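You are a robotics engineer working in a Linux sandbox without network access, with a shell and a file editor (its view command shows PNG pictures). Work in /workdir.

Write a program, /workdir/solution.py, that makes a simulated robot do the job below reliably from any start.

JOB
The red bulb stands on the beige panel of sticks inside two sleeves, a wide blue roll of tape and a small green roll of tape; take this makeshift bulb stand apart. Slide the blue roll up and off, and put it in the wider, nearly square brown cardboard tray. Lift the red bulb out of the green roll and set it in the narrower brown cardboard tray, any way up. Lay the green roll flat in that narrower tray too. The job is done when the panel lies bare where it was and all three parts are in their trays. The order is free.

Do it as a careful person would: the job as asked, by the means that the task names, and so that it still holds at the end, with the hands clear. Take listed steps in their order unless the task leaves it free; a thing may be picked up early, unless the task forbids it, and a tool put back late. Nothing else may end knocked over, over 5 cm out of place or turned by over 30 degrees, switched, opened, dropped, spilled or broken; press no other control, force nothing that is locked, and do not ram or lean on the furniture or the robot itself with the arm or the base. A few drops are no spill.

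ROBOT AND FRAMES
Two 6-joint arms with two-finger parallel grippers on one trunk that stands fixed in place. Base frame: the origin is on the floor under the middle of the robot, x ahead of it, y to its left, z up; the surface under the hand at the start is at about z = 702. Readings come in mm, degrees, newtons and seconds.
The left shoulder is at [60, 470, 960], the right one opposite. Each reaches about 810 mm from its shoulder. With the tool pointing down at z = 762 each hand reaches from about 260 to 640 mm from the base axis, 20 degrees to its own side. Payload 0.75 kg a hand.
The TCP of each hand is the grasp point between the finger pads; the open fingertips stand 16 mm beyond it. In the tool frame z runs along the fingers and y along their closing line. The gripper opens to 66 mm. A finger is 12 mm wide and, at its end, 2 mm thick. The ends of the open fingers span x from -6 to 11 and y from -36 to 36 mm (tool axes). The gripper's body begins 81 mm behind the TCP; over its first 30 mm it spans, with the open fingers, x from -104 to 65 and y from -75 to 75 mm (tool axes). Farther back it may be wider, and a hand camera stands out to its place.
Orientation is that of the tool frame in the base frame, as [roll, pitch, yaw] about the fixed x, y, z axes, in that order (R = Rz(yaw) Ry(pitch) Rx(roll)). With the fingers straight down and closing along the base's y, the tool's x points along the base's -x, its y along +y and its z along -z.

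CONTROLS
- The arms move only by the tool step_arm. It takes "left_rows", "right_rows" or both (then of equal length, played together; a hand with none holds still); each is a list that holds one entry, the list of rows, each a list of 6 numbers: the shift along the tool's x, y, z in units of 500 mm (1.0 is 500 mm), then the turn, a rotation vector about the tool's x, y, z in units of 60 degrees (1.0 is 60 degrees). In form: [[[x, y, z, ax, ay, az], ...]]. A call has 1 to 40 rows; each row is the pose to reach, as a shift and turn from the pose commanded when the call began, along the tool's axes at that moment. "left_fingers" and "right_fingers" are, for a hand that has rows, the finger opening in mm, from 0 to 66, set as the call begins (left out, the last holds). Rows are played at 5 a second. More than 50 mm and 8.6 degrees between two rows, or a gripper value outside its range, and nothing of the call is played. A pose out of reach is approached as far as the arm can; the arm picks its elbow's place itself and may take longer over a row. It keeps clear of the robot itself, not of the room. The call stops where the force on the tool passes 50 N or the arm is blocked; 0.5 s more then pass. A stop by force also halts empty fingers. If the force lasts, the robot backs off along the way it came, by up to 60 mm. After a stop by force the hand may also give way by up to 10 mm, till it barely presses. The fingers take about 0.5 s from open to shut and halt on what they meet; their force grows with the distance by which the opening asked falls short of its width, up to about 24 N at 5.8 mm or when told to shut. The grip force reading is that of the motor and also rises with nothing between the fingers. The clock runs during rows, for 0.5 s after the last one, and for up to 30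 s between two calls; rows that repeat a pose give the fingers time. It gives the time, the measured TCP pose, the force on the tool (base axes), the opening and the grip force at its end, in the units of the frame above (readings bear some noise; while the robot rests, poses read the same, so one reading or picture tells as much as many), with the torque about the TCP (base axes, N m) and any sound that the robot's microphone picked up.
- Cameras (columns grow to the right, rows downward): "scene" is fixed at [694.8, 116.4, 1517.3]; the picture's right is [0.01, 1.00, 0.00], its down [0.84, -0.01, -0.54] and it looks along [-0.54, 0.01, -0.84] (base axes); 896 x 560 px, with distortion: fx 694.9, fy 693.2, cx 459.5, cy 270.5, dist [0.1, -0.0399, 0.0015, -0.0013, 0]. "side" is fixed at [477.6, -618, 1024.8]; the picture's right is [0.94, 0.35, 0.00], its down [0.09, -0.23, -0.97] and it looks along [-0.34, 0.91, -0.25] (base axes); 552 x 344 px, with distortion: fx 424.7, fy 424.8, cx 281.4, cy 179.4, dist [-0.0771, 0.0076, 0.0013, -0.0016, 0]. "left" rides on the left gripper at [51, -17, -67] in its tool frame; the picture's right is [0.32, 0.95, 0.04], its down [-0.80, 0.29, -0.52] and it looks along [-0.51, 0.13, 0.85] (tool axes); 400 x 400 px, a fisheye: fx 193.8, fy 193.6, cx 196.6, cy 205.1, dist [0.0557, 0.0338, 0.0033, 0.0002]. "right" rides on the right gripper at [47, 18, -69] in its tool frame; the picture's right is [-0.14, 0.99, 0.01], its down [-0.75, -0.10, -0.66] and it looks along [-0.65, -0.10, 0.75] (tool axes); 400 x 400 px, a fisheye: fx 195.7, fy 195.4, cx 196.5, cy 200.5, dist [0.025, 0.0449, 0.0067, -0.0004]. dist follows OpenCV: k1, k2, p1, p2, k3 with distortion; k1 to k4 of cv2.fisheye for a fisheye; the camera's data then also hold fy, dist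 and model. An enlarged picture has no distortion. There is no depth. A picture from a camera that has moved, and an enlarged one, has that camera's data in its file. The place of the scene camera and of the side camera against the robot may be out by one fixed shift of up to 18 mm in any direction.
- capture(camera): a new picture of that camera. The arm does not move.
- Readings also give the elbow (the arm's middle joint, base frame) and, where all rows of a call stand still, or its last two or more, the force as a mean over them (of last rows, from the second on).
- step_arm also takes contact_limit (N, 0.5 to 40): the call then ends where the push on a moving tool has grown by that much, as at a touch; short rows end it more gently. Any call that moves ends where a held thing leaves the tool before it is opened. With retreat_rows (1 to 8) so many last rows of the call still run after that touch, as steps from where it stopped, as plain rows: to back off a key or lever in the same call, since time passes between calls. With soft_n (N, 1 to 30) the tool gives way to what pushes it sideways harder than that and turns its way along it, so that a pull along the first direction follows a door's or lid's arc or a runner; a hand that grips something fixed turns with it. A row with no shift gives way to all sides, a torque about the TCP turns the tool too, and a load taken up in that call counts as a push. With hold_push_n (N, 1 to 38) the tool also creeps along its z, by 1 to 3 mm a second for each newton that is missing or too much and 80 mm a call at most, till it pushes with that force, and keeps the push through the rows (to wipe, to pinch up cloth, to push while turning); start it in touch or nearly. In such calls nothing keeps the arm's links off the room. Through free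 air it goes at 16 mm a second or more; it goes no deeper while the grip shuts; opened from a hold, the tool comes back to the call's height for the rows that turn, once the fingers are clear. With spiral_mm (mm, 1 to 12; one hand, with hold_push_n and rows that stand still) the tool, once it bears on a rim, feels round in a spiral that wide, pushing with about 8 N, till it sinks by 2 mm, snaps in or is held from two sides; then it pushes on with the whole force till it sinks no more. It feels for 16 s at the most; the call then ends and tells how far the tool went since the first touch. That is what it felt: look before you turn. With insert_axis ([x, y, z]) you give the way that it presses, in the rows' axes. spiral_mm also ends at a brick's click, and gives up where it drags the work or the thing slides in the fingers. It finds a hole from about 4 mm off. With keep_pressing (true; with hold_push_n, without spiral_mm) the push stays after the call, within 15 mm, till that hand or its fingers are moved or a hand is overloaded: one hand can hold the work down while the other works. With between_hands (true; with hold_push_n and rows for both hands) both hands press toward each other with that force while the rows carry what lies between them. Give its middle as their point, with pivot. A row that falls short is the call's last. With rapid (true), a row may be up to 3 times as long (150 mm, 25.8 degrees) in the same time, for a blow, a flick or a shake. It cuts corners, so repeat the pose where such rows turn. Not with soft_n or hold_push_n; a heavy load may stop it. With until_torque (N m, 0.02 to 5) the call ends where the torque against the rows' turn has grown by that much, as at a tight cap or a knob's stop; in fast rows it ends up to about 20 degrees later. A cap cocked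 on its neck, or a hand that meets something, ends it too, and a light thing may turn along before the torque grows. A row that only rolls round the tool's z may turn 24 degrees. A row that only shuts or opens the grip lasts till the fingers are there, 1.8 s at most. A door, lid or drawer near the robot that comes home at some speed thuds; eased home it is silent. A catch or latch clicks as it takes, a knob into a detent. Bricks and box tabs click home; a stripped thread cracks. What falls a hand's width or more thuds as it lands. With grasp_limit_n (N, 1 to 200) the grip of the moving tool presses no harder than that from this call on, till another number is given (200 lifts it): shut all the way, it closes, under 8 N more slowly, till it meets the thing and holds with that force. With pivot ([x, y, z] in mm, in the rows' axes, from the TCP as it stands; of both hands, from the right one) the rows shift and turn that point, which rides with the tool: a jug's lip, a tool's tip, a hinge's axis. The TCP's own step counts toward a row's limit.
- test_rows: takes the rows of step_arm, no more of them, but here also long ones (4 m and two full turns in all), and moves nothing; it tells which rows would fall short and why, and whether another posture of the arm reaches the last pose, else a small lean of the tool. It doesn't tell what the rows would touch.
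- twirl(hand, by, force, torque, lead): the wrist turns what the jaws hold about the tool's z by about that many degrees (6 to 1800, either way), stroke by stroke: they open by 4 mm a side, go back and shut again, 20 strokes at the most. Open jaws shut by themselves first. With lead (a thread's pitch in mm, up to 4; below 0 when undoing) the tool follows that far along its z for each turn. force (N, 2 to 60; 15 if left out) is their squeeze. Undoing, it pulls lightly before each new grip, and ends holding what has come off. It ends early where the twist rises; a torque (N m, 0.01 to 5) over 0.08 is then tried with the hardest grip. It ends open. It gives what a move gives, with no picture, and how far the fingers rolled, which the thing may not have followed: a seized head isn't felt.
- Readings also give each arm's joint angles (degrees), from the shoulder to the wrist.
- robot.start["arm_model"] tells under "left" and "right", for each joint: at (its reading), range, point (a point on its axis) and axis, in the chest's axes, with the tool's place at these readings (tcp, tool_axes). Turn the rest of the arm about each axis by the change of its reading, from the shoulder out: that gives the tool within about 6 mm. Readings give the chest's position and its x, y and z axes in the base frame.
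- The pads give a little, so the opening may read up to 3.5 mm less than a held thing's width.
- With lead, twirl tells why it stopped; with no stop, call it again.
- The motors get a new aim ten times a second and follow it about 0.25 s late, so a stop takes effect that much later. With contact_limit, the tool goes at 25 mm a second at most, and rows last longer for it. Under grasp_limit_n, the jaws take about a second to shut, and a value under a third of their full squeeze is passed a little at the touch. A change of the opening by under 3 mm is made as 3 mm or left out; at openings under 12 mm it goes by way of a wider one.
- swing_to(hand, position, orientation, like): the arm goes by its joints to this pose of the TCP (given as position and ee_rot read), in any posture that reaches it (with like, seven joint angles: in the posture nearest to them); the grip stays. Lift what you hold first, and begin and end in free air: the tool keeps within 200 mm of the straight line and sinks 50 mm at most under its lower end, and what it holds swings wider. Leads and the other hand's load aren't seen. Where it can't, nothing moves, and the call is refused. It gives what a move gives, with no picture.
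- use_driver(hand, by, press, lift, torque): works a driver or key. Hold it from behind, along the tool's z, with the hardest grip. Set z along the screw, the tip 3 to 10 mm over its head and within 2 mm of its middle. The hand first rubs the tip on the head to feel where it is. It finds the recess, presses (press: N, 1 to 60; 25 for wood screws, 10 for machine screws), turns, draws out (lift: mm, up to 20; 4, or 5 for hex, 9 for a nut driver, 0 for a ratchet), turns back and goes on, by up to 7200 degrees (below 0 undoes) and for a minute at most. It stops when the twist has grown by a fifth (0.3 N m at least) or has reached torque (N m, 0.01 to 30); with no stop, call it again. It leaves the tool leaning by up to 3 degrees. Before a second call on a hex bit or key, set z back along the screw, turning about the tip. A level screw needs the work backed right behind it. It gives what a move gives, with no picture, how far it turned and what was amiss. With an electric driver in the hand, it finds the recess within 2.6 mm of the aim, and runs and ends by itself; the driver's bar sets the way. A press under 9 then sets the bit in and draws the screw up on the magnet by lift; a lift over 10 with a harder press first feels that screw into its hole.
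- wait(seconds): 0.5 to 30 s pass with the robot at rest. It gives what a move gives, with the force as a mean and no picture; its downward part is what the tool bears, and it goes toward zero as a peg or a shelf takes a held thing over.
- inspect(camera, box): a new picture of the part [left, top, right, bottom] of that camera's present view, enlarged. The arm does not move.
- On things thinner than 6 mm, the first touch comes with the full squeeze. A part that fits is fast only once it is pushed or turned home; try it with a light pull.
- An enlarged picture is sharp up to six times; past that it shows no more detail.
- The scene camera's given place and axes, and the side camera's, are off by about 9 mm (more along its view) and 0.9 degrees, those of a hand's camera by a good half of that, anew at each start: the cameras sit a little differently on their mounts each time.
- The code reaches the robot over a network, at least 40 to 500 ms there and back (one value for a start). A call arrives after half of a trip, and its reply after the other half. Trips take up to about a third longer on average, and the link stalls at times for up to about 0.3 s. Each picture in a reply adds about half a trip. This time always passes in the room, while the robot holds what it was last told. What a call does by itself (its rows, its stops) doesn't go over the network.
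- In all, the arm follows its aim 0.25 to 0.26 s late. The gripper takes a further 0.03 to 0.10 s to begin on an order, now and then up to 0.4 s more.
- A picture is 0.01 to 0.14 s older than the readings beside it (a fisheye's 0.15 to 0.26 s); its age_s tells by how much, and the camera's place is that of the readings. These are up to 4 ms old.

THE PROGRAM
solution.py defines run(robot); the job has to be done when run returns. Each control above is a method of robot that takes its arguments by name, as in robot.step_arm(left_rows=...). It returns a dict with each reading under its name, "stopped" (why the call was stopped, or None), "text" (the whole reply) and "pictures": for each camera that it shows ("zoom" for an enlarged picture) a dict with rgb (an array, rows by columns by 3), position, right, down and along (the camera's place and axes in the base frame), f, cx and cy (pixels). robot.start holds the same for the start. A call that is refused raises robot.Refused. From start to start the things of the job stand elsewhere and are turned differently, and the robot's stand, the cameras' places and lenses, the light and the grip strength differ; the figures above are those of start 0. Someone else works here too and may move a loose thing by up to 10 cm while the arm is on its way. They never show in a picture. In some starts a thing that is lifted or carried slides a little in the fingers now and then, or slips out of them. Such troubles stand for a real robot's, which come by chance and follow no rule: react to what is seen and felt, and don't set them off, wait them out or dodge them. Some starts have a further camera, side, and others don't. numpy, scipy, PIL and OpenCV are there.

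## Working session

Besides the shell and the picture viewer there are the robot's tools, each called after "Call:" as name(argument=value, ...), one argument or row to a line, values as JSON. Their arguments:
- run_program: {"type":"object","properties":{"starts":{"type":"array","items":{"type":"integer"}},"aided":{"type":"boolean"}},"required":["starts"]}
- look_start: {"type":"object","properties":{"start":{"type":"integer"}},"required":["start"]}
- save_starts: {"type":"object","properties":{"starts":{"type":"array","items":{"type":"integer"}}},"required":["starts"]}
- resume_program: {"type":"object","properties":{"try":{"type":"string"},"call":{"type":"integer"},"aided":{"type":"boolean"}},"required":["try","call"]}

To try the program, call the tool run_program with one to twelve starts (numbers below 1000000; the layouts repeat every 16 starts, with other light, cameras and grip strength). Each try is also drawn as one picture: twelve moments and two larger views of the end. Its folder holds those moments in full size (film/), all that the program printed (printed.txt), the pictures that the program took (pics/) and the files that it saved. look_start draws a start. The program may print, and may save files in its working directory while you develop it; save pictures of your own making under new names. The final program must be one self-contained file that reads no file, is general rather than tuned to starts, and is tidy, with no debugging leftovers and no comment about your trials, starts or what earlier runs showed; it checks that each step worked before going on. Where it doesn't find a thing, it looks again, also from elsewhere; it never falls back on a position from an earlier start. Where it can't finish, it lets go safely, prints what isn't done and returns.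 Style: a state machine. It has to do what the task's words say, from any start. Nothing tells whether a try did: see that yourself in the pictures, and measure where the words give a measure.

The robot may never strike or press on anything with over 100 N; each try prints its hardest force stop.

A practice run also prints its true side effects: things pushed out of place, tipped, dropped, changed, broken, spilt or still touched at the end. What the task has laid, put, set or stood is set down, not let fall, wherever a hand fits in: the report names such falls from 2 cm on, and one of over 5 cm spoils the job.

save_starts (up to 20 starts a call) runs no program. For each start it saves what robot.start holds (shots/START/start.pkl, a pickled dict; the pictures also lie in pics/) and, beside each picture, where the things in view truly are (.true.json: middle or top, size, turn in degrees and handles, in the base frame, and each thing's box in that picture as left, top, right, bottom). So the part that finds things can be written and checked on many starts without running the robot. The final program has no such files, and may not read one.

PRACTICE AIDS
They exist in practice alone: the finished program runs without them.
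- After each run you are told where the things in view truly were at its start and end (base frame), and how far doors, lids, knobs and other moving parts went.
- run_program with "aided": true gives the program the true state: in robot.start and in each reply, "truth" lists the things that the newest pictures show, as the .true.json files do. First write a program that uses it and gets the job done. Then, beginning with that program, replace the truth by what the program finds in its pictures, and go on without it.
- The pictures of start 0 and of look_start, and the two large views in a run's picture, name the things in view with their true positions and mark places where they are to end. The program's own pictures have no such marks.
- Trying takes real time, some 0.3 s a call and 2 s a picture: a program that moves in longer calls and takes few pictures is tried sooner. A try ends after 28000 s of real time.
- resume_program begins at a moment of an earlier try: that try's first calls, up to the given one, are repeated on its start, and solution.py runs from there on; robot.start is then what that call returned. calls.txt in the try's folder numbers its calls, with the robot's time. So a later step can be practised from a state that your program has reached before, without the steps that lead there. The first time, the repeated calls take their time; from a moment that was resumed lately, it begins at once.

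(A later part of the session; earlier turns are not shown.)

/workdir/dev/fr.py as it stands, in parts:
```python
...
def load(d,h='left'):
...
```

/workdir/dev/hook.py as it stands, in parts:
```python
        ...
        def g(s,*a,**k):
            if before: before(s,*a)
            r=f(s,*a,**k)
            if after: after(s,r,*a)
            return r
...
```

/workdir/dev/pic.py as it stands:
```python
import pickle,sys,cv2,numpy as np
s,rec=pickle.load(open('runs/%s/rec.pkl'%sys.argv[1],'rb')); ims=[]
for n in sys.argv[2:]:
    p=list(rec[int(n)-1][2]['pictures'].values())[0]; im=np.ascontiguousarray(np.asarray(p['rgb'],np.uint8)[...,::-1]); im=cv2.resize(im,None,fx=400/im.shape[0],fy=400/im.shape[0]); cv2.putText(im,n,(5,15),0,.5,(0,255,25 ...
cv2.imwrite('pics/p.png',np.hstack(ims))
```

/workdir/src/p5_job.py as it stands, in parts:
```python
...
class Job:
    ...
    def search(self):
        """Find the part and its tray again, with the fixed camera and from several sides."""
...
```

Call:
run_program(
  starts=[34,36,43,44,45,50,52,60,61,59],
  aided=true,
)

```text
start 34: the program ran to its end; ended at 234 s after 132 calls; force stops 0; side effects: none; picture: runs/018_start34/film.png
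truly, at the start (base frame, mm): masking tape middle [524.0, 165.0, 819.0], turned 122.0 degrees; stick tray middle [579.0, -47.0, 811.0], turned -92.0 degrees; red night bulb middle [524.0, 165.0, 843.0], turned 137.0 degrees; bulb tray top [401.0, -38.0, 806.0], turned 117.0 degrees; insulating tape middle [524.0, 165.0, 815.0], turned 55.0 degrees; bulb tray middle [401.0, -38.0, 814.0], turned 117.0 degrees; stick panel middle [524.0, 165.0, 804.0], turned -92.0 degrees; popsicle stick middle [662.0, 407.0, 803.0], turned -32.0 degrees; popsicle stick middle [675.0, -182.0, 803.0], turned 24.0 degrees; popsicle stick middle [663.0, -235.0, 803.0], turned 31.0 degrees; popsicle stick middle [660.0, 3.0, 803.0], turned -152.0 degrees; popsicle stick middle [670.0, 478.0, 803.0], turned 23.0 degrees
truly, at the end (base frame, mm): masking tape middle [575.0, -31.0, 820.0], turned -172.0 degrees; stick tray middle [580.0, -47.0, 811.0], turned -92.0 degrees; red night bulb middle [417.0, -80.0, 826.0], turned 82.0 degrees; bulb tray top [401.0, -38.0, 806.0], turned 117.0 degrees; insulating tape middle [379.0, -9.0, 816.0], turned 42.0 degrees; wooden peg middle [617.0, -521.0, 807.0], turned -80.0 degrees; beige peg jaw middle [625.0, -517.0, 807.0], turned to -0.0 degrees (shut 0.0, open 19.0); stick panel middle [521.0, 173.0, 804.0], turned -100.0 degrees; popsicle stick middle [662.0, 407.0, 803.0], turned -32.0 degrees; hot glue stick middle [670.0, -347.0, 812.0], turned -93.0 degrees; wooden peg middle [664.0, -532.0, 807.0], turned -100.0 degrees; popsicle stick middle [670.0, 478.0, 803.0], turned 23.0 degrees; brown peg jaw middle [673.0, -531.0, 807.0], turned to -0.0 degrees (shut 0.0, open 19.0); hot glue stick middle [688.0, -349.0, 812.0], turned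 -91.0 degrees; refill tray middle [697.0, -350.0, 810.0], turned -92.0 degrees; hot glue stick middle [706.0, -352.0, 812.0], turned -93.0 degrees
truly, parts that move: beige peg jaw turns from 0 (shut) to 19 (open) degrees: -0 at the start, -0 to -0 on the way, -0 at the end; brown peg jaw turns from 0 (shut) to 19 (open) degrees: -0 at the start, -0 to -0 on the way, -0 at the end
Done: the panel lies bare where it was, and all three parts lie in the

start 36: the program ran to its end; ended at 368 s after 202 calls; force stops 0; side effects: none; picture: runs/018_start36/film.png
truly, at the start (base frame, mm): masking tape middle [494.0, 77.0, 827.0], turned -91.0 degrees; stick tray middle [534.0, -142.0, 817.0], turned -96.0 degrees; red night bulb middle [494.0, 77.0, 852.0], turned -76.0 degrees; bulb tray top [349.0, -146.0, 814.0], turned -111.0 degrees; insulating tape middle [494.0, 77.0, 824.0], turned -90.0 degrees; bulb tray middle [349.0, -146.0, 822.0], turned -111.0 degrees; stick panel middle [494.0, 77.0, 812.0], turned -96.0 degrees; popsicle stick middle [607.0, -359.0, 811.0], turned -4.0 degrees; popsicle stick middle [645.0, -301.0, 811.0], turned 31.0 degrees; popsicle stick middle [695.0, -184.0, 811.0], turned 173.0 degrees; popsicle stick middle [683.0, -108.0, 811.0], turned 164.0 degrees; hot glue stick middle [603.0, -455.0, 820.0], turned -97.0 degrees; hot glue stick middle [621.0, -459.0, 820.0], turned -95.0 degrees; refill tray middle [631.0, -460.0, 819.0], turned -96.0 degrees; popsicle stick middle [653.0, 289.0, 811.0], turned 3.0 degrees; hot glue stick middle [639.0, -463.0, 820.0], turned -97.0 degrees
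truly, at the end (base frame, mm): masking tape middle [533.0, -150.0, 828.0], turned -67.0 degrees; stick tray middle [534.0, -142.0, 817.0], turned -96.0 degrees; red night bulb middle [331.0, -189.0, 835.0], turned -82.0 degrees; bulb tray top [344.0, -147.0, 814.0], turned -111.0 degrees; insulating tape middle [356.0, -110.0, 825.0], turned -78.0 degrees; hot glue stick middle [603.0, -455.0, 820.0], turned -97.0 degrees; wooden peg middle [535.0, -628.0, 815.0], turned -84.0 degrees; beige peg jaw middle [544.0, -624.0, 815.0], turned to -0.0 degrees (shut 0.0, open 19.0); bulb tray middle [344.0, -147.0, 822.0], turned -111.0 degrees; hot glue stick middle [621.0, -459.0, 820.0], turned -95.0 degrees; popsicle stick middle [607.0, -359.0, 811.0], turned -4.0 degrees; refill tray middle [631.0, -460.0, 819.0], turned -96.0 degrees; hot glue stick middle [639.0, -463.0, 820.0], turned -97.0 degrees; wooden peg middle [582.0, -642.0, 815.0], turned -104.0 degrees; hot glue stick middle [657.0, -460.0, 820.0], turned -95.0 degrees; brown peg jaw middle [592.0, -642.0, 815.0], turned to -0.0 degrees (shut 0.0, open 19.0)
truly, parts that move: beige peg jaw turns from 0 (shut) to 19 (open) degrees: -0 at the start, -0 to -0 on the way, -0 at the end; brown peg jaw turns from 0 (shut) to 19 (open) degrees: -0 at the start, -0 to -0 on the way, -0 at the end
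Setback: stopped in row 6 (right hand): the held thing left the tool;  | Setback: stopped in row 7 (right hand): the held thing left the tool;  | Done: the panel lies bare where it was, and all three parts lie in the

start 43: the program ran to its end; ended at 879 s after 442 calls; force stops 0; side effects: none; picture: runs/018_start43/film.png
truly, at the start (base frame, mm): masking tape middle [327.0, 144.0, 722.0], turned -104.0 degrees; stick tray middle [487.0, 36.0, 715.0], turned -51.0 degrees; red night bulb middle [327.0, 144.0, 743.0], turned -161.0 degrees; bulb tray top [395.0, -104.0, 711.0], turned -152.0 degrees; insulating tape middle [327.0, 144.0, 720.0], turned -115.0 degrees; bulb tray middle [395.0, -104.0, 717.0], turned -152.0 degrees; stick panel middle [327.0, 144.0, 709.0], turned -51.0 degrees; popsicle stick middle [596.0, -61.0, 708.0], turned 73.0 degrees; popsicle stick middle [567.0, 39.0, 708.0], turned -84.0 degrees; popsicle stick middle [254.0, 357.0, 708.0], turned -36.0 degrees; stick offcut middle [403.0, 405.0, 708.0], turned -17.0 degrees; hot glue stick middle [721.0, -110.0, 716.0], turned -52.0 degrees; popsicle stick middle [693.0, -7.0, 708.0], turned 15.0 degrees; hot glue stick middle [734.0, -101.0, 716.0], turned -50.0 degrees; popsicle stick middle [607.0, 248.0, 708.0], turned -144.0 degrees; refill tray middle [741.0, -96.0, 715.0], turned -51.0 degrees
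truly, at the end (base frame, mm): masking tape middle [327.0, 144.0, 722.0], turned -104.0 degrees; stick tray middle [487.0, 36.0, 715.0], turned -51.0 degrees; red night bulb middle [431.0, -88.0, 729.0], turned -121.0 degrees; bulb tray top [397.0, -104.0, 711.0], turned -152.0 degrees; insulating tape middle [327.0, 144.0, 720.0], turned -115.0 degrees; stick offcut middle [403.0, 405.0, 708.0], turned -17.0 degrees; popsicle stick middle [294.0, 488.0, 708.0], turned 27.0 degrees; popsicle stick middle [254.0, 357.0, 708.0], turned -36.0 degrees; paint pot lid middle [286.0, 615.0, 755.0], turned -38.0 degrees; paint pot middle [286.0, 615.0, 732.0], turned -38.0 degrees; popsicle stick middle [199.0, 514.0, 708.0], turned 62.0 degrees; popsicle stick middle [170.0, 494.0, 708.0], turned 66.0 degrees; popsicle stick middle [148.0, 540.0, 708.0], turned 47.0 degrees; square stick frame middle [575.0, 488.0, 709.0], turned -69.0 degrees; top right small parts cabinet drawer middle [542.0, 728.0, 856.0], slid to 0.0 (shut 0.0, open 101.0); paint pot lid middle [208.0, 718.0, 755.0], turned -45.0 degrees
truly, parts that move: top right small parts cabinet drawer slides from 0 (shut) to 101 (open) mm: 0 at the start, 0 to 0 on the way, 0 at the end; glue gun switch turns from -10 (shut) to 10 (open) degrees: 10 at the start, 10 to 10 on the way, 10 at the end; wire stand turns from 0 (shut) to 50 (open) degrees: 0 at the start, 0 to 0 on the way, 0 at the end
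Setback: the blue roll is not where it was | Setback: the blue roll is not where it was | Setback: the blue roll is not where it was | Setback: the blue roll is not where it was | Setback: the blue roll is not where it was | Setback: the blue roll is not where it was | Setback: the blue roll is not where it was | Setback: the blue roll is not where it was | Setback: the blue roll is not where it w

start 44: the program ran to its end; ended at 354 s after 172 calls; force stops 0; side effects: none; picture: runs/018_start44/film.png
truly, at the start (base frame, mm): masking tape middle [527.0, 140.0, 707.0], turned 71.0 degrees; stick tray middle [570.0, -48.0, 700.0], turned -94.0 degrees; red night bulb middle [527.0, 140.0, 728.0], turned 148.0 degrees; bulb tray top [400.0, -6.0, 696.0], turned 107.0 degrees; insulating tape middle [527.0, 140.0, 704.0], turned 117.0 degrees; bulb tray middle [400.0, -6.0, 702.0], turned 107.0 degrees; stick panel middle [527.0, 140.0, 694.0], turned -94.0 degrees; popsicle stick middle [617.0, -203.0, 693.0], turned -11.0 degrees; popsicle stick middle [639.0, -45.0, 693.0], turned -174.0 degrees; hot glue stick middle [642.0, -314.0, 701.0], turned -95.0 degrees; popsicle stick middle [689.0, -195.0, 693.0], turned -31.0 degrees; hot glue stick middle [657.0, -317.0, 701.0], turned -93.0 degrees; refill tray middle [666.0, -318.0, 700.0], turned -94.0 degrees; hot glue stick middle [673.0, -320.0, 701.0], turned -95.0 degrees; popsicle stick middle [699.0, -73.0, 693.0], turned -131.0 degrees; hot glue stick middle [689.0, -317.0, 701.0], turned -93.0 degrees
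truly, at the end (base frame, mm): masking tape middle [570.0, -55.0, 709.0], turned 35.0 degrees; stick tray middle [570.0, -48.0, 700.0], turned -93.0 degrees; red night bulb middle [414.0, -47.0, 714.0], turned 68.0 degrees; bulb tray top [400.0, -8.0, 696.0], turned 106.0 degrees; insulating tape middle [388.0, 19.0, 704.0], turned 97.0 degrees; wooden peg middle [590.0, -466.0, 697.0], turned -82.0 degrees; beige peg jaw middle [598.0, -463.0, 697.0], turned to -0.0 degrees (shut 0.0, open 19.0); wooden peg middle [631.0, -477.0, 697.0], turned -102.0 degrees
truly, parts that move: beige peg jaw turns from 0 (shut) to 19 (open) degrees: -0 at the start, -0 to -0 on the way, -0 at the end
Done: the panel lies bare where it was, and all three parts lie in the

start 45: the program ran to its end; ended at 424 s after 208 calls; force stops 0; side effects: none; picture: runs/018_start45/film.png
truly, at the start (base frame, mm): masking tape middle [544.0, 88.0, 752.0], turned 19.0 degrees; stick tray middle [574.0, -110.0, 743.0], turned -97.0 degrees; red night bulb middle [539.0, 88.0, 774.0], turned 69.0 degrees; bulb tray top [395.0, -191.0, 740.0], turned 95.0 degrees; insulating tape middle [539.0, 88.0, 749.0], turned -123.0 degrees; bulb tray middle [395.0, -191.0, 747.0], turned 95.0 degrees; popsicle stick middle [649.0, -247.0, 737.0], turned -8.0 degrees; stick panel middle [539.0, 88.0, 738.0], turned -97.0 degrees; popsicle stick middle [681.0, -93.0, 737.0], turned -135.0 degrees; popsicle stick middle [675.0, -304.0, 737.0], turned 0.0 degrees; hot glue stick middle [634.0, -392.0, 745.0], turned -98.0 degrees; hot glue stick middle [650.0, -396.0, 745.0], turned -96.0 degrees; popsicle stick middle [721.0, -182.0, 737.0], turned 143.0 degrees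; refill tray middle [659.0, -397.0, 744.0], turned -97.0 degrees; hot glue stick middle [666.0, -399.0, 745.0], turned -98.0 degrees; hot glue stick middle [683.0, -398.0, 745.0], turned -96.0 degrees
truly, at the end (base frame, mm): masking tape middle [574.0, -117.0, 752.0], turned 22.0 degrees; stick tray middle [574.0, -110.0, 743.0], turned -97.0 degrees; red night bulb middle [397.0, -153.0, 758.0], turned -111.0 degrees; bulb tray top [396.0, -195.0, 740.0], turned 95.0 degrees; insulating tape middle [403.0, -229.0, 749.0], turned -106.0 degrees; bulb tray middle [396.0, -195.0, 747.0], turned 95.0 degrees; wooden peg middle [572.0, -547.0, 741.0], turned -85.0 degrees; beige peg jaw middle [580.0, -544.0, 741.0], turned to -0.0 degrees (shut 0.0, open 19.0); hot glue stick middle [634.0, -392.0, 745.0], turned -98.0 degrees; wooden peg middle [614.0, -561.0, 741.0], turned -105.0 degrees; hot glue stick middle [650.0, -396.0, 745.0], turned -96.0 degrees; brown peg jaw middle [623.0, -560.0, 741.0], turned to -0.0 degrees (shut 0.0, open 19.0); refill tray middle [659.0, -397.0, 744.0], turned -97.0 degrees; hot glue stick middle [666.0, -399.0, 745.0], turned -98.0 degrees; popsicle stick middle [671.0, 442.0, 737.0], turned -31.0 degrees; hot glue stick middle [683.0, -398.0, 745.0], turned -96.0 degrees
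truly, parts that move: beige peg jaw turns from 0 (shut) to 19 (open) degrees: -0 at the start, -0 to -0 on the way, -0 at the end; brown peg jaw turns from 0 (shut) to 19 (open) degrees: -0 at the start, -0 to -0 on the way, -0 at the end
Done: the panel lies bare where it was, and all three parts lie in the

start 50: the program ran to its end; ended at 236 s after 135 calls; force stops 0; side effects: none; picture: runs/018_start50/film.png
truly, at the start (base frame, mm): masking tape middle [524.0, 165.0, 819.0], turned 122.0 degrees; stick tray middle [579.0, -47.0, 811.0], turned -92.0 degrees; red night bulb middle [524.0, 165.0, 843.0], turned 137.0 degrees; bulb tray top [401.0, -38.0, 806.0], turned 117.0 degrees; insulating tape middle [524.0, 165.0, 815.0], turned 55.0 degrees; bulb tray middle [401.0, -38.0, 814.0], turned 117.0 degrees
truly, at the end (base frame, mm): masking tape middle [577.0, -32.0, 821.0], turned 174.0 degrees; stick tray middle [580.0, -48.0, 811.0], turned -92.0 degrees; red night bulb middle [424.0, -81.0, 826.0], turned 81.0 degrees; bulb tray top [402.0, -40.0, 806.0], turned 117.0 degrees; insulating tape middle [376.0, -14.0, 816.0], turned 58.0 degrees; wooden peg middle [617.0, -521.0, 807.0], turned -80.0 degrees; beige peg jaw middle [625.0, -517.0, 807.0], turned to -0.0 degrees (shut 0.0, open 19.0); stick panel middle [525.0, 165.0, 804.0], turned -92.0 degrees; popsicle stick middle [662.0, 407.0, 803.0], turned -32.0 degrees; hot glue stick middle [670.0, -347.0, 812.0], turned -93.0 degrees; wooden peg middle [664.0, -532.0, 807.0], turned -100.0 degrees; popsicle stick middle [670.0, 478.0, 803.0], turned 23.0 degrees; brown peg jaw middle [673.0, -531.0, 807.0], turned to -0.0 degrees (shut 0.0, open 19.0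); hot glue stick middle [688.0, -349.0, 812.0], turned -91.0 degrees; refill tray middle [697.0, -350.0, 810.0], turned -92.0 degrees; hot glue stick middle [706.0, -352.0, 812.0], turned -93.0 degrees
truly, parts that move: beige peg jaw turns from 0 (shut) to 19 (open) degrees: -0 at the start, -0 to -0 on the way, -0 at the end; brown peg jaw turns from 0 (shut) to 19 (open) degrees: -0 at the start, -0 to -0 on the way, -0 at the end; wire stand turns from 0 (shut) to 50 (open) degrees: 0 at the start, 0 to 0 on the way, 0 at the end
Done: the panel lies bare where it was, and all three parts lie in the

start 52: the program ran to its end; ended at 310 s after 147 calls; force stops 0; side effects: none; picture: runs/018_start52/film.png
truly, at the start (base frame, mm): masking tape middle [494.0, 77.0, 827.0], turned -91.0 degrees; stick tray middle [534.0, -142.0, 817.0], turned -96.0 degrees; red night bulb middle [494.0, 77.0, 852.0], turned -76.0 degrees; bulb tray top [349.0, -146.0, 814.0], turned -111.0 degrees; insulating tape middle [494.0, 77.0, 824.0], turned -90.0 degrees; bulb tray middle [349.0, -146.0, 822.0], turned -111.0 degrees; stick panel middle [494.0, 77.0, 812.0], turned -96.0 degrees; popsicle stick middle [607.0, -359.0, 811.0], turned -4.0 degrees; popsicle stick middle [645.0, -301.0, 811.0], turned 31.0 degrees; hot glue stick middle [603.0, -455.0, 820.0], turned -97.0 degrees; popsicle stick middle [695.0, -184.0, 811.0], turned 173.0 degrees; hot glue stick middle [621.0, -459.0, 820.0], turned -95.0 degrees; popsicle stick middle [683.0, -108.0, 811.0], turned 164.0 degrees; popsicle stick middle [653.0, 289.0, 811.0], turned 3.0 degrees; refill tray middle [631.0, -460.0, 819.0], turned -96.0 degrees; hot glue stick middle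 [639.0, -463.0, 820.0], turned -97.0 degrees
truly, at the end (base frame, mm): masking tape middle [535.0, -156.0, 828.0], turned -146.0 degrees; stick tray middle [537.0, -141.0, 817.0], turned -96.0 degrees; red night bulb middle [334.0, -184.0, 835.0], turned 23.0 degrees; bulb tray top [350.0, -146.0, 814.0], turned -110.0 degrees; insulating tape middle [360.0, -107.0, 825.0], turned -82.0 degrees; hot glue stick middle [603.0, -455.0, 820.0], turned -97.0 degrees; wooden peg middle [536.0, -628.0, 815.0], turned -84.0 degrees; bulb tray middle [350.0, -146.0, 822.0], turned -110.0 degrees; beige peg jaw middle [544.0, -624.0, 815.0], turned to -0.0 degrees (shut 0.0, open 19.0); hot glue stick middle [621.0, -459.0, 820.0], turned -95.0 degrees; popsicle stick middle [607.0, -359.0, 811.0], turned -4.0 degrees; refill tray middle [631.0, -460.0, 819.0], turned -96.0 degrees; hot glue stick middle [639.0, -463.0, 820.0], turned -97.0 degrees; hot glue stick middle [657.0, -460.0, 820.0], turned -95.0 degrees; wooden peg middle [582.0, -642.0, 815.0], turned -104.0 degrees; brown peg jaw middle [592.0, -642.0, 815.0], turned to -0.0 degrees (shut 0.0, open 19.0)
truly, parts that move: beige peg jaw turns from 0 (shut) to 19 (open) degrees: -0 at the start, -0 to -0 on the way, -0 at the end; brown peg jaw turns from 0 (shut) to 19 (open) degrees: -0 at the start, -0 to -0 on the way, -0 at the end
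All three parts lie in their trays, but the panel was not seen to lie

start 60: the program ran to its end; ended at 178 s after 81 calls; force stops 0; side effects: masking tape is still touched; picture: runs/018_start60/film.png
truly, at the start (base frame, mm): masking tape middle [527.0, 140.0, 707.0], turned 71.0 degrees; stick tray middle [570.0, -48.0, 700.0], turned -94.0 degrees; red night bulb middle [527.0, 140.0, 728.0], turned 148.0 degrees; bulb tray top [400.0, -6.0, 696.0], turned 107.0 degrees; insulating tape middle [527.0, 140.0, 704.0], turned 117.0 degrees; bulb tray middle [400.0, -6.0, 702.0], turned 107.0 degrees; stick panel middle [527.0, 140.0, 694.0], turned -94.0 degrees; popsicle stick middle [617.0, -203.0, 693.0], turned -11.0 degrees; popsicle stick middle [639.0, -45.0, 693.0], turned -174.0 degrees
truly, at the end (base frame, mm): masking tape middle [540.0, -7.0, 759.0], turned 107.0 degrees; stick tray middle [570.0, -48.0, 700.0], turned -94.0 degrees; red night bulb middle [404.0, -41.0, 714.0], turned 60.0 degrees; bulb tray top [400.0, -7.0, 696.0], turned 107.0 degrees; insulating tape middle [520.0, 135.0, 704.0], turned 117.0 degrees; stick panel middle [527.0, 140.0, 694.0], turned -93.0 degrees; popsicle stick middle [639.0, -45.0, 693.0], turned -174.0 degrees; bulb tray middle [400.0, -7.0, 702.0], turned 107.0 degrees; popsicle stick middle [699.0, -73.0, 693.0], turned -131.0 degrees; popsicle stick middle [617.0, -203.0, 693.0], turned -11.0 degrees; popsicle stick middle [689.0, -195.0, 693.0], turned -31.0 degrees; popsicle stick middle [823.0, 24.0, 693.0], turned 171.0 degrees; stick offcut middle [722.0, 316.0, 693.0], turned -17.0 degrees; lamp holder middle [886.0, 45.0, 718.0], turned 133.0 degrees; square-ended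 popsicle stick middle [898.0, 54.0, 718.0], turned -33.0 degrees; popsicle stick middle [694.0, 363.0, 693.0], turned -16.0 degrees
truly, parts that move: beige peg jaw turns from 0 (shut) to 19 (open) degrees: -0 at the start, -0 to -0 on the way, -0 at the end
CRASH Traceback (most recent call last):

start 61: the program ran to its end; ended at 375 s after 194 calls; force stops 0; side effects: none; picture: runs/018_start61/film.png
truly, at the start (base frame, mm): masking tape middle [544.0, 88.0, 752.0], turned 19.0 degrees; stick tray middle [574.0, -110.0, 743.0], turned -97.0 degrees; red night bulb middle [539.0, 88.0, 774.0], turned 69.0 degrees; bulb tray top [395.0, -191.0, 740.0], turned 95.0 degrees; insulating tape middle [539.0, 88.0, 749.0], turned -123.0 degrees; bulb tray middle [395.0, -191.0, 747.0], turned 95.0 degrees; popsicle stick middle [649.0, -246.0, 737.0], turned -8.0 degrees; stick panel middle [539.0, 88.0, 738.0], turned -97.0 degrees; popsicle stick middle [681.0, -93.0, 737.0], turned -135.0 degrees; popsicle stick middle [675.0, -304.0, 737.0], turned 0.0 degrees; hot glue stick middle [634.0, -392.0, 745.0], turned -98.0 degrees; popsicle stick middle [721.0, -182.0, 737.0], turned 143.0 degrees; hot glue stick middle [650.0, -395.0, 745.0], turned -96.0 degrees; refill tray middle [659.0, -396.0, 744.0], turned -97.0 degrees; hot glue stick middle [666.0, -399.0, 745.0], turned -98.0 degrees; hot glue stick middle [683.0, -397.0, 745.0], turned -96.0 degrees
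truly, at the end (base frame, mm): masking tape middle [573.0, -117.0, 752.0], turned 62.0 degrees; stick tray middle [574.0, -110.0, 743.0], turned -97.0 degrees; red night bulb middle [397.0, -154.0, 759.0], turned -110.0 degrees; bulb tray top [396.0, -192.0, 740.0], turned 95.0 degrees; insulating tape middle [394.0, -230.0, 749.0], turned -66.0 degrees; bulb tray middle [396.0, -192.0, 747.0], turned 95.0 degrees; wooden peg middle [572.0, -547.0, 741.0], turned -85.0 degrees; beige peg jaw middle [580.0, -544.0, 741.0], turned to -0.0 degrees (shut 0.0, open 19.0); hot glue stick middle [634.0, -392.0, 745.0], turned -98.0 degrees; wooden peg middle [614.0, -560.0, 741.0], turned -105.0 degrees; hot glue stick middle [650.0, -395.0, 745.0], turned -96.0 degrees; brown peg jaw middle [623.0, -560.0, 741.0], turned to -0.0 degrees (shut 0.0, open 19.0); refill tray middle [659.0, -396.0, 744.0], turned -97.0 degrees; hot glue stick middle [666.0, -399.0, 745.0], turned -98.0 degrees; popsicle stick middle [671.0, 442.0, 737.0], turned -31.0 degrees; hot glue stick middle [683.0, -397.0, 745.0], turned -96.0 degrees
truly, parts that move: beige peg jaw turns from 0 (shut) to 19 (open) degrees: -0 at the start, -0 to -0 on the way, -0 at the end; brown peg jaw turns from 0 (shut) to 19 (open) degrees: -0 at the start, -0 to -0 on the way, -0 at the end
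Done: the panel lies bare where it was, and all three parts lie in the

start 59: the program ran to its end; ended at 300 s after 179 calls; force stops 0; side effects: none; picture: runs/018_start59/film.png
truly, at the start (base frame, mm): masking tape middle [327.0, 144.0, 722.0], turned -104.0 degrees; stick tray middle [487.0, 36.0, 715.0], turned -51.0 degrees; red night bulb middle [327.0, 144.0, 743.0], turned -161.0 degrees; bulb tray top [395.0, -104.0, 711.0], turned -152.0 degrees; insulating tape middle [327.0, 144.0, 720.0], turned -115.0 degrees; stick panel middle [327.0, 144.0, 709.0], turned -51.0 degrees; stick offcut middle [403.0, 405.0, 708.0], turned -17.0 degrees; popsicle stick middle [254.0, 357.0, 708.0], turned -36.0 degrees; bulb tray middle [395.0, -104.0, 717.0], turned -152.0 degrees; popsicle stick middle [607.0, 248.0, 708.0], turned -144.0 degrees; lamp holder middle [639.0, 319.0, 733.0], turned 179.0 degrees; square-ended popsicle stick middle [640.0, 334.0, 733.0], turned 13.0 degrees; popsicle stick middle [620.0, 124.0, 708.0], turned -141.0 degrees; popsicle stick middle [294.0, 488.0, 708.0], turned 27.0 degrees; popsicle stick middle [567.0, 39.0, 708.0], turned -84.0 degrees; square stick frame middle [575.0, 488.0, 709.0], turned -69.0 degrees
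truly, at the end (base frame, mm): masking tape middle [479.0, 45.0, 723.0], turned -105.0 degrees; stick tray middle [488.0, 35.0, 714.0], turned -51.0 degrees; red night bulb middle [432.0, -87.0, 729.0], turned -121.0 degrees; bulb tray top [400.0, -103.0, 711.0], turned -152.0 degrees; insulating tape middle [371.0, -119.0, 720.0], turned 66.0 degrees; popsicle stick middle [294.0, 488.0, 708.0], turned 27.0 degrees; stick offcut middle [403.0, 405.0, 708.0], turned -17.0 degrees; paint pot lid middle [286.0, 615.0, 755.0], turned -38.0 degrees; popsicle stick middle [254.0, 357.0, 708.0], turned -36.0 degrees; paint pot middle [286.0, 615.0, 732.0], turned -38.0 degrees; popsicle stick middle [199.0, 514.0, 708.0], turned 62.0 degrees; popsicle stick middle [170.0, 494.0, 708.0], turned 66.0 degrees; popsicle stick middle [148.0, 540.0, 708.0], turned 47.0 degrees; top right small parts cabinet drawer middle [542.0, 728.0, 856.0], slid to 0.0 (shut 0.0, open 101.0); square stick frame middle [575.0, 488.0, 709.0], turned -69.0 degrees; paint pot lid middle [208.0, 718.0, 755.0], turned -45.0 degrees
truly, parts that move: top right small parts cabinet drawer slides from 0 (shut) to 101 (open) mm: 0 at the start, 0 to 0 on the way, 0 at the end; wire stand turns from 0 (shut) to 50 (open) degrees: 0 at the start, 0 to 0 on the way, 0 at the end; glue gun trigger turns from 0 (shut) to 20 (open) degrees: -0 at the start, -0 to -0 on the way, -0 at the end; glue gun switch turns from -10 (shut) to 10 (open) degrees: 10 at the start, 10 to 10 on the way, 10 at the end
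Done: the panel lies bare where it was, and all three parts lie in the
```

```bash
cd /workdir && python3 dev/ev.py 018
```

```text
018_start34 132 blue(-15,-5) z4 t1 green(35,6) z4 t0 bulb(-44,4) z-13 t76 panel [-3.  8.  0.] 74:grasp:panel[-3  8  0]
018_start36 202 blue(8,0) z4 t0 green(-38,-2) z4 t0 bulb(43,2) z-13 t76 panel [-2.  1.  0.] 
018_start43 442 blue(-184,-56) z4 t0 green(-54,-251) z4 t0 bulb(-37,1) z-11 t77 panel [0. 0. 0.] 
018_start44 172 blue(6,0) z4 t1 green(29,4) z4 t0 bulb(-41,-2) z-14 t76 panel [0. 0. 0.] 
018_start45 208 blue(6,0) z4 t0 green(-34,-4) z4 t0 bulb(41,-4) z-11 t77 panel [0. 0. 0.] 
018_start50 135 blue(-15,-3) z4 t1 green(34,11) z4 t0 bulb(-46,0) z-14 t76 panel [1. 0. 0.] 
018_start52 147 blue(15,0) z4 t0 green(-40,-3) z4 t0 bulb(41,-2) z-17 t76 panel [-2. -1.  0.] 
018_start59 179 blue(-13,0) z4 t1 green(33,0) z4 t0 bulb(-35,0) z-11 t77 panel [0. 0. 0.] 
018_start60 81 blue(-38,-32) z47 t7 green(100,-156) z4 t0 bulb(-33,6) z-14 t76 panel [0. 0. 0.] 
018_start61 194 blue(7,0) z4 t0 green(-37,5) z4 t0 bulb(37,-4) z-11 t76 panel [0. 0. 0.] 
```

```bash
cd /workdir && tail -32 runs/018_start60/log.txt | cut -c1-200; echo; grep -m1 -B8 -A16 Setback runs/018_start43/log.txt | cut -c1-200; tail -12 runs/018_start43/log.txt | cut -c1-200; echo; grep -B22 -A6 'lift call 7' runs/018_start34/log.txt | cut -c1-200;  python3 dev/ev.py -v 018_start34 | grep -o ' [567][0-9]:[a-z_]*:[a-z]*\[[^]]*\]' | tr -d '\n'
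```

```text
    go 72 h 30.5 err [ 0.2 -0.3 -0.3] F [-13.3, 7.8, 6.2] gap 27.5
    go 73 h 23.4 err [-1.   0.2 -0.4] F [-13.9, 6.6, 7.4] gap 27.5
    fingers [0 6] 18.0 5.7
    fingers [  0 200] 17.3 31.7
# lift call 75 cpu 8
    go 76 h 34.9 err [-2.2  0.8 -2.4] F [17.6, -10.2, -12.7] gap 17.3
    go 77 h 60.9 err [0.4 1.6 0.2] F [16.8, -7.9, -10.3] gap 17.3
  see 78 left gr 0.6 e[ -2.  -12.9  -1.6] t0/0 wi 0.4 e[ -4.3 -13.1  -0.8] t1/1 na 0.5 e[-3.7 -9.8  0.8] t1/0
  held 0.8 e[ -2.1 -13.9  -0.1] t0/0 grip [-0.8 43.6 21.6] -> [-4.4 44.  19.9] tilt 0
# carry call 78 cpu 9
    travel 80 [544.6  22.3 766.2] [-17.6  26. ] err [-0.5  0.7  0.4] q [-46.  61.  50.  18.  45. 145.]
  target True [544.6  22.3 726.2] [-17.6  26. ]
# set_down call 80 cpu 9
  see 81 left wi 0.6 e[ -4.2 -13.6  -1.5] t1/1 na 0.5 e[-3.1 -9.7  0.2] t1/0
  held 0.6 e[ -4.5 -14.2  -2.4] t7/7 grip [-4.4 44.  19.9] -> [-2.5 44.1 20.9] tilt 7
# carry call 81 cpu 9
CRASH Traceback (most recent call last):
  File "solution.py", line 1616, in run
    try: job.run()
         ~~~~~~~^^
  File "solution.py", line 1173, in run
    state = state()
  File "solution.py", line 1598, in g
    if after: after(s,r,*a)
              ~~~~~^^^^^^^^
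  File "solution.py", line 1611, in <lambda>
    wrapm(Job,'carry',after=lambda s,r:print('  target',s.relay,s.target.position,np.array(s.target[1:])))
                                                                ^^^^^^^^^^^^^^^^^
AttributeError: 'NoneType' object has no attribute 'position'

panel None
end [('blue roll', array([536.8, -21.6, 745.1]), 52.3), ('red bulb', array([388.2, -47. , 717.4]), 19.6), ('green roll', array([517.9, 121.9, 693.1]), 27.9), ('wide tray', array([565.8, -61.5, 692.2])

  see 59 left gr 0.4 e[-4.4  4.9  0.2] t0/0
  see 59 left gr 1.0 e[-4.2  4.7 -0.7] t0/0
# choose call 59 cpu 9
  route blue roll (0.57, 'left', array([-180.,   -5.,   -1.]), False)
# approach call 59 cpu 9
    travel 60 [324.2 191.9 792.3] [-180.   -5.] err [-0.7  0.6 -2. ] q [-48.  24. 115.   3.  36. -55.]
    fingers [66.] 65.9 0.0
  see 62 left 
Setback: the blue roll is not where it was
# recover call 62 cpu 10
    fingers [66.] 65.9 0.0
    go 65 h 95.8 err [-0.1  0.5 -0.1] F [-1.0, 1.6, -10.2] gap 65.9
    go 66 h 97.8 err [0.2 0.2 0.7] F [-0.8, 2.6, -10.2] gap 65.9
# search call 66 cpu 10
  see 67 scene bl 1.0 e[-4.5  5.1 -0.1] t0/0 re 0.7 e[-3.8  5.8 -0.4] t78/77 gr 1.0 e[-4.2  4.9 -0.2] t0/0 wi 1.0 e[-3.9  5.8 -0.7] t1/1 na 1.0 e[-3.2  5.  -0.4] t0/0
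    fingers [66.] 65.9 0.0
    travel 69 [487.1  63.6 866.9] [181.   0.] err [-1.4  0.4 -1.3] q [-43.  61.  28.  -2.  89. -47.]
  see 70 left gr 0.4 e[-3.  4.  1.] t0/0
    travel 71 [466.8  58.5 938. ] [234.7  25. ] err [ 0.8  0.3 -1.6] q [-37.  52.  36. -27.  89. -98.]
  see 72 left re 0.4 e[-1.   4.2  4.2] t78/77 na 0.6 e[-1.1  2.8  4.1] t0/0
    travel 73 [468.3  57.4 941.5] [34.7 25. ] err [ 1.7 -0.   0.8] q [-53.  55.  30.  22.  92.  89.]
  see 74 left re 0.3 e[0.8 3.6 4.7] t78/77 na 0.5 e[-0.5  1.4  4.6] t0/0
# survey call 74 cpu 10
    fingers [66.] 65.9 0.0
    travel 78 [ 430. -230. 1020.] [-160.    0.] err [-0.8 -0.6 -1.4] q [33. 17. 76. -2. 88. 13.]
# approach call 435 cpu 49
    travel 436 [321.5 190.9 799.9] [-174.  -10.] err [-2.   2.3 -2.4] q [-51.  23. 117.  11.  34. -72.]
    fingers [66.] 65.9 0.1
  see 438 left 
Setback: the blue roll is not where it was
# give_up call 438 cpu 49
    fingers [66.] 65.9 0.0
    go 440 h 96.0 err [ 0.5 -1.1  0.8] F [3.9, -6.9, -8.0] gap 65.9
    go 441 h 134.0 err [0.3 0.7 0.8] F [0.2, 1.2, -10.3] gap 65.9
Not done. Not in its tray: blue roll, green roll
panel None
end [('blue roll', array([324.3, 147.6, 717. ]), 51.9), ('red bulb', array([420.1, -77.8, 738. ]), 20.3), ('green roll', array([324.5, 147.3, 716.5]), 31.0), ('wide tray', array([485.9,  39.9, 715.2])

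    fingers [66.] 65.9 0.0
    go 56 h 47.9 err [0.8 0.3 1.1] F [5.5, -2.7, 6.1] gap 65.9
    go 57 h 38.1 err [ 0.1  0.2 -0. ] F [5.3, -3.2, 6.0] gap 65.9
    go 58 h 29.7 err [-0.1 -0.2 -0.5] F [5.3, -3.5, 5.2] gap 65.9
    fingers [0 6] 32.3 6.3
    fingers [43.3] 43.2 0.0
    go 61 h 38.2 err [ 1.4 -0.5  0.8] F [0.9, 0.2, -7.9] gap 43.2
    go 62 h 58.2 err [ 0.2 -0.4  1.2] F [-3.2, 2.6, -8.6] gap 43.2
    fingers [66.] 65.9 0.0
    go 64 h 68.8 err [-0.6 -0.  -2. ] F [-25.2, 6.7, 0.0] gap 65.9
  see 65 left bl 0.9 e[ 1.4 -1.3 -6.2] t0/0 gr 0.8 e[ 1.3 -1.3 -6.5] t0/0 wi 0.5 e[-1.3 -0.9 -7.1] t0/1 na 0.5 e[-1.7  0.1 -6. ] t1/0
# grasp call 65 cpu 8
    go 66 h 65.4 err [ 0.5 -0.1  0.9] F [26.9, -7.9, -3.4] gap 65.9
  see 67 left bl 0.9 e[ 1.1 -1.2 -6.3] t0/0 gr 0.8 e[ 0.9 -1.3 -6.7] t0/0 wi 0.5 e[-1.4 -0.9 -7.3] t0/1 na 0.5 e[-1.7 -0.  -6.1] t1/0
    fingers [29.4] 29.1 0.0
    go 69 h 49.4 err [0.6 0.  1.1] F [5.6, -1.3, 6.0] gap 29.1
  see 70 left bl 0.8 e[ 0.8 -1.1 -6.5] t0/0 gr 0.5 e[ 0.9 -1.2 -6.9] t0/0 wi 0.4 e[-1.7 -0.7 -7.6] t0/1 na 0.4 e[-1.7 -0.  -6.3] t1/0
    go 71 h 40.4 err [ 0.2  0.  -0.2] F [6.1, -1.5, 5.3] gap 29.1
    go 72 h 31.4 err [-0.1 -0.  -0. ] F [5.6, -0.5, 5.0] gap 29.1
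    go 73 h 23.7 err [-0.2 -0.4 -0.9] F [-8.2, 3.5, 4.8] gap 29.1
    fingers [0 6] 21.4 8.0
    fingers [  0 200] 20.8 31.3
# lift call 75 cpu 9
    go 76 h 34.4 err [-1.1  0.7 -4.8] F [-3.7, 0.8, -9.7] gap 20.8
    go 77 h 60.4 err [-1.4  0.9 -2.8] F [-3.2, 0.4, -10.2] gap 20.8
  see 78 left wi 0.5 e[-1.5 -0.7 -7.7] t0/1 na 0.4 e[-1.7 -0.1 -6.4] t1/0
  held 0.8 e[ 1.3 -1.3 -6.2] t0/0 grip [-3.9 48.8 20.4] -> [-9.9 47.4 15.2] tilt 0
# carry call 78 cpu 9
    travel 80 [596.5   9.3 857.3] [-29.9  35. ] err [ 0.2  0.5 -3. ] q [-41.  65.  27.   6.  56. 163.]
 59:make_room:green[-11   1   0] 74:grasp:blue[-4  8  0] 74:grasp:green[1 8 0] 74:grasp:panel[-3  8  0] 76:lift:blue[-1  1  7] 77:lift:blue[-1  0 28] 79:carry:blue[109   2   1]
```

```bash
cd /workdir && python3 dev/pic.py 018_start43 59 62 70; sed -n 1,25p runs/018_start43/log.txt | grep see | cut -c1-200; python3 - <<'EOF'
import pickle,numpy as np,cv2
s,rec=pickle.load(open('runs/018_start43/rec.pkl','rb'))
p=rec[61][2]['pictures']['left']; im=cv2.GaussianBlur(np.asarray(p['rgb'],np.float32),(0,0),.8)
px=im[::4,::4].reshape(-1,3); d=px.min(1); w=np.median(px[d>=np.percentile(d,85)],0); print(w)
hsv=cv2.cvtColor(im/w.astype(np.float32),cv2.COLOR_RGB2HSV)
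m=(hsv[...,0]>190)&(hsv[...,0]<270)&(hsv[...,1]>.25)&(hsv[...,2]>.2)
print(m.sum(),np.percentile(hsv[m],[5,25,50,75,95],axis=0))
EOF
```

```text
  see 10 scene bl 0.9 e[-56.3  15.2 -43.4] t0/0 re 1.0 e[-56.5  14.8 -41.2] t0/0 gr 0.6 e[-55.8  14.8 -43.6] t0/0 wi 1.0 e[-42.    4.3 -46.1] t0/1 na 1.0 e[-50.5  -8.4 -43.9] t0/0
  see 10 left 
  see 10 left gr 0.6 e[-45.1   8.7 -32.4] t0/0
  see 10 left gr 0.6 e[-32.2   3.8 -22. ] t0/0
  see 10 scene bl 0.9 e[-34.    5.4 -26.5] t0/0 re 1.0 e[-34.2   5.1 -24.9] t0/0 gr 0.6 e[-33.4   5.1 -26.6] t0/0 wi 1.0 e[-24.8  -2.2 -28.9] t0/1 na 1.0 e[-30.4 -10.7 -26.9] t1/0
  see 18 right bl 1.0 e[-20.8  10.7 -15.8] t0/0 re 1.0 e[-20.5  10.4 -14. ] t0/0 gr 0.7 e[-20.7  10.4 -16. ] t0/0
  see 18 right bl 0.8 e[-15.    8.7  -7. ] t0/0 re 1.0 e[-14.9   8.3  -5.9] t0/0 gr 0.7 e[-15.    8.4  -7.1] t0/0 wi 0.4 e[-12.6   5.1  -8.3] t0/1 na 0.5 e[-15.4   3.1  -7.4] t0/0
  see 18 right bl 0.8 e[-11.2   7.4  -5.6] t0/0 re 0.5 e[-11.    7.2  -4.8] t0/0 gr 0.5 e[-11.3   7.4  -5.7] t0/0 wi 0.5 e[-8.9  5.6 -6.7] t0/1 na 1.0 e[-10.5   4.4  -6. ] t0/0
[254.81267 254.81964 254.82045]
5605 [[192.47623901   0.27665518   0.88757883]
 [196.26446533   0.31883442   0.98688537]
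 [200.05436707   0.40170658   0.99611676]
 [206.76757812   0.46473476   0.99867547]
 [241.28925171   0.55100471   1.00023048]]
```

View /workdir/pics/p.png

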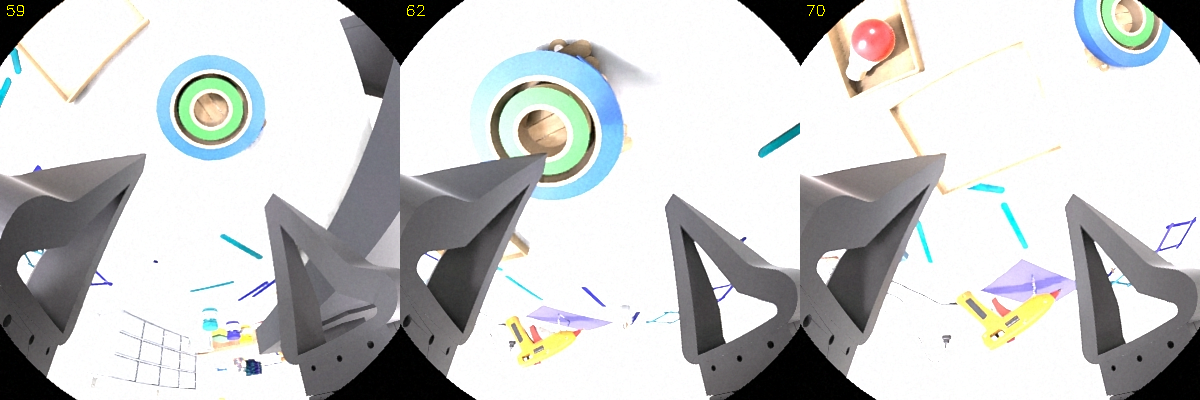

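```bash
cd /workdir && ls shots | wc -l; python3 - <<'EOF'
import pickle,numpy as np,cv2,glob
o=[]
def st(p):
    im=np.asarray(p['rgb'],np.float32); px=im[::4,::4].reshape(-1,3); d=px.min(1); w=np.median(px[d>=np.percentile(d,85)],0); return w,(px.max(1)>250).mean()
for f in sorted(glob.glob('shots/*/start.pkl'),key=lambda s:int(s.split('/')[1])):
    s=pickle.load(open(f,'rb'))
    o.append(f.split('/')[1]+':'+' '.join('%d/%d'%(st(s['pictures'][c])[0].mean(),100*st(s['pictures'][c])[1]) for c in ('scene','left','right')))
print(' | '.join(o))
for d in sorted(glob.glob('runs/01[578]*')):
    s,rec=pickle.load(open(d+'/rec.pkl','rb')); r={}
    for k,kw,x in rec:
        if k=='capture': r.setdefault(kw['camera'],[]).append(st(x['pictures'][kw['camera']]))
    print(d[5:],' '.join('%s %d-%d/%d'%(c[:2],min(a.mean() for a,b in v),max(a.mean() for a,b in v),100*max(b for a,b in v)) for c,v in r.items()))
EOF
```

```text
56
0:207/0 175/0 202/0 | 1:160/0 184/0 200/0 | 2:186/0 200/0 179/0 | 3:217/0 255/24 213/0 | 4:196/0 195/0 170/0 | 5:224/0 207/1 238/9 | 6:224/0 219/3 254/15 | 7:203/0 201/0 245/6 | 8:214/0 209/0 245/10 | 9:189/0 169/0 169/0 | 10:250/9 188/0 244/9 | 11:187/0 196/0 202/0 | 12:159/0 201/0 207/0 | 13:245/11 235/18 250/8 | 14:208/0 201/0 212/0 | 15:201/0 174/0 231/5 | 16:218/0 222/2 251/10 | 17:214/0 209/0 245/5 | 18:185/0 164/0 184/0 | 19:236/0 218/0 231/0 | 20:203/0 195/0 213/0 | 21:233/0 199/0 245/7 | 22:228/0 223/3 241/3 | 23:248/7 213/0 251/12 | 24:214/0 224/2 204/0 | 25:172/0 179/0 199/0 | 26:210/0 198/0 217/0 | 27:212/0 189/0 212/0 | 28:240/5 212/2 224/0 | 29:193/0 227/2 226/5 | 30:213/0 224/1 239/3 | 31:168/0 177/0 193/0 | 32:229/0 215/0 225/0 | 33:172/0 189/0 207/0 | 34:210/0 174/0 237/6 | 35:246/6 216/0 255/19 | 36:155/0 160/0 191/0 | 37:211/0 206/0 215/0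 | 38:175/0 189/0 204/0 | 39:223/0 215/2 195/0 | 40:222/0 207/0 203/0 | 41:206/0 190/0 208/0 | 42:207/0 185/0 193/0 | 43:226/0 255/63 215/0 | 44:208/0 222/0 208/0 | 45:209/0 212/1 237/6 | 46:235/3 206/0 237/6 | 47:221/0 205/0 200/0 | 50:183/0 189/0 235/5 | 60:222/0 231/2 252/8 | 61:193/0 192/0 198/0 | 66:250/10 232/7 185/0 | 76:207/1 221/2 205/0 | 77:206/0 186/0 220/0 | 93:228/0 205/0 213/0 | 109:183/0 188/0 223/0
015_start16 sc 217-219/0 le 186-253/16 ri 210-235/1
015_start17 sc 211-215/0 le 192-247/14 ri 190-242/3
015_start18 sc 184-185/0 le 161-204/0
015_start19 sc 235-235/0 le 215-224/2 ri 181-239/2
015_start20 sc 203-204/0 le 163-199/0 ri 162-224/0
015_start21 sc 220-222/0 le 180-225/2 ri 203-251/12
015_start22 sc 239-242/7 le 174-252/12
015_start23 sc 248-249/8 le 173-229/0
017_start24 sc 211-213/0 le 186-247/21 ri 182-231/1
017_start25 sc 166-172/0 le 140-199/0
017_start26 sc 206-206/0 le 164-214/0
017_start27 sc 205-211/0 le 130-184/0 ri 161-248/7
017_start28 sc 240-240/6 le 196-241/4 ri 222-246/10
017_start29 sc 193-193/0 le 206-242/5 ri 193-252/13
017_start30 sc 211-212/0 le 193-245/7
017_start31 sc 158-158/0 le 139-189/0
018_start34 sc 208-211/0 le 167-211/0
018_start36 sc 153-155/0 le 143-183/0 ri 148-198/0
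018_start43 sc 225-226/0 le 255-255/71 ri 164-233/0
018_start44 sc 205-207/0 le 191-255/37 ri 148-190/0
018_start45 sc 208-208/0 le 168-218/0 ri 179-239/8
018_start50 sc 183-183/0 le 150-195/0
018_start52 sc 220-224/0 le 195-239/5 ri 196-250/8
018_start59 sc 186-190/0 le 140-201/0 ri 160-206/0
018_start60 sc 220-221/0 le 205-246/14
018_start61 sc 189-191/0 le 176-233/6 ri 170-226/0
```

```bash
cd /workdir && cat > dev/an5.py <<'EOF'
import pickle,numpy as np,glob,re
from scipy.spatial.transform import Rotation as R
rows={'masking tape':[],'insulating tape':[]}
import sys
for d in sorted(x for a in sys.argv[1:] for x in glob.glob('runs/%s*'%a)):
    s,rec=pickle.load(open(d+'/rec.pkl','rb'))
    part=None
    for l in open(d+'/log.txt'):
        if l.startswith('  route'):
            part={'blue':'masking tape','green':'insulating tape','red':None}[l.split()[1]]
            m=re.search(r'array\(\[(.*)\]\)',l)
            if m: g=[float(x) for x in m.group(1).split(',')]
        if l.startswith('# lift') and part:
            n=int(l.split()[3]); a=n-1
            while any(k.endswith('fingers') for k in rec[a][1]): a-=1
            t=[[x for x in rec[i][2].get('truth',[]) if x['name']==part and 'centre' in x] for i in (a,n-1)]
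            if not all(t): continue
            m=np.array(t[1][0]['centre'])-t[0][0]['centre']; h=np.radians(g[0])
            rows[part].append((g[1],m[0]*np.cos(h)+m[1]*np.sin(h),g[2]*(m[0]*np.sin(h)-m[1]*np.cos(h))))
for p,r in rows.items():
    r=np.array(sorted(r)); print(p,' '.join('%d:%.0f/%.0f'%tuple(x) for x in r)); print(np.polyfit(np.sin(np.radians(r[:,0])),r[:,1],1), r[:,2].mean())
EOF
python3 dev/an5.py 013 015 016 017 018
```

```text
masking tape -5:-3/-5 -5:-1/-3 -5:-0/-5 -5:-0/-4 -5:-0/-4 -5:-0/-3 -5:-0/-1 -5:1/-4 -5:2/-1 0:-0/2 5:1/-3 10:-4/-1 10:-2/-2 10:-2/-0 15:-4/2 15:-2/-3 15:-1/0 15:-0/-3 15:1/-4 20:-5/-2 20:-4/-0 20:-4/1 20:-3/-1 20:-2/-1 20:-1/-4 20:-1/-2 20:-1/1 25:-5/-3 25:-5/2 25:-3/0 25:-3/-2 25:-2/1 25:-1/-4 25:-0/2 30:-8/-2 30:-7/-0 30:-6/-2 30:-6/2 30:-6/2 30:-5/-1 30:-5/3 30:-4/-4 30:-4/2 35:-9/3 35:-8/4 35:-7/3
[-9.11081529 -0.2384384 ] -0.9538128951750906
insulating tape -5:-3/2 -5:-2/0 -5:-2/1 -5:-0/-0 -5:-0/-0 0:-4/0 0:-2/1 0:-2/1 0:-2/1 0:-1/2 0:-1/-1 0:1/0 5:-4/1 5:-3/3 5:-2/3 5:-2/1 5:-2/2 5:-2/1 5:-1/0 5:-1/1 5:-0/1 5:0/1 10:-5/2 10:-3/2 10:-3/3 10:-2/1 10:-1/2 10:-1/3 10:0/2 15:-5/2 15:-3/2 15:-3/3 15:-1/2 15:-1/1 20:-5/3 20:-4/2 20:-4/3 20:-4/2 20:-3/2 20:-3/1 20:-3/1
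[-5.20289644 -1.45283947] 1.458602183776803
```

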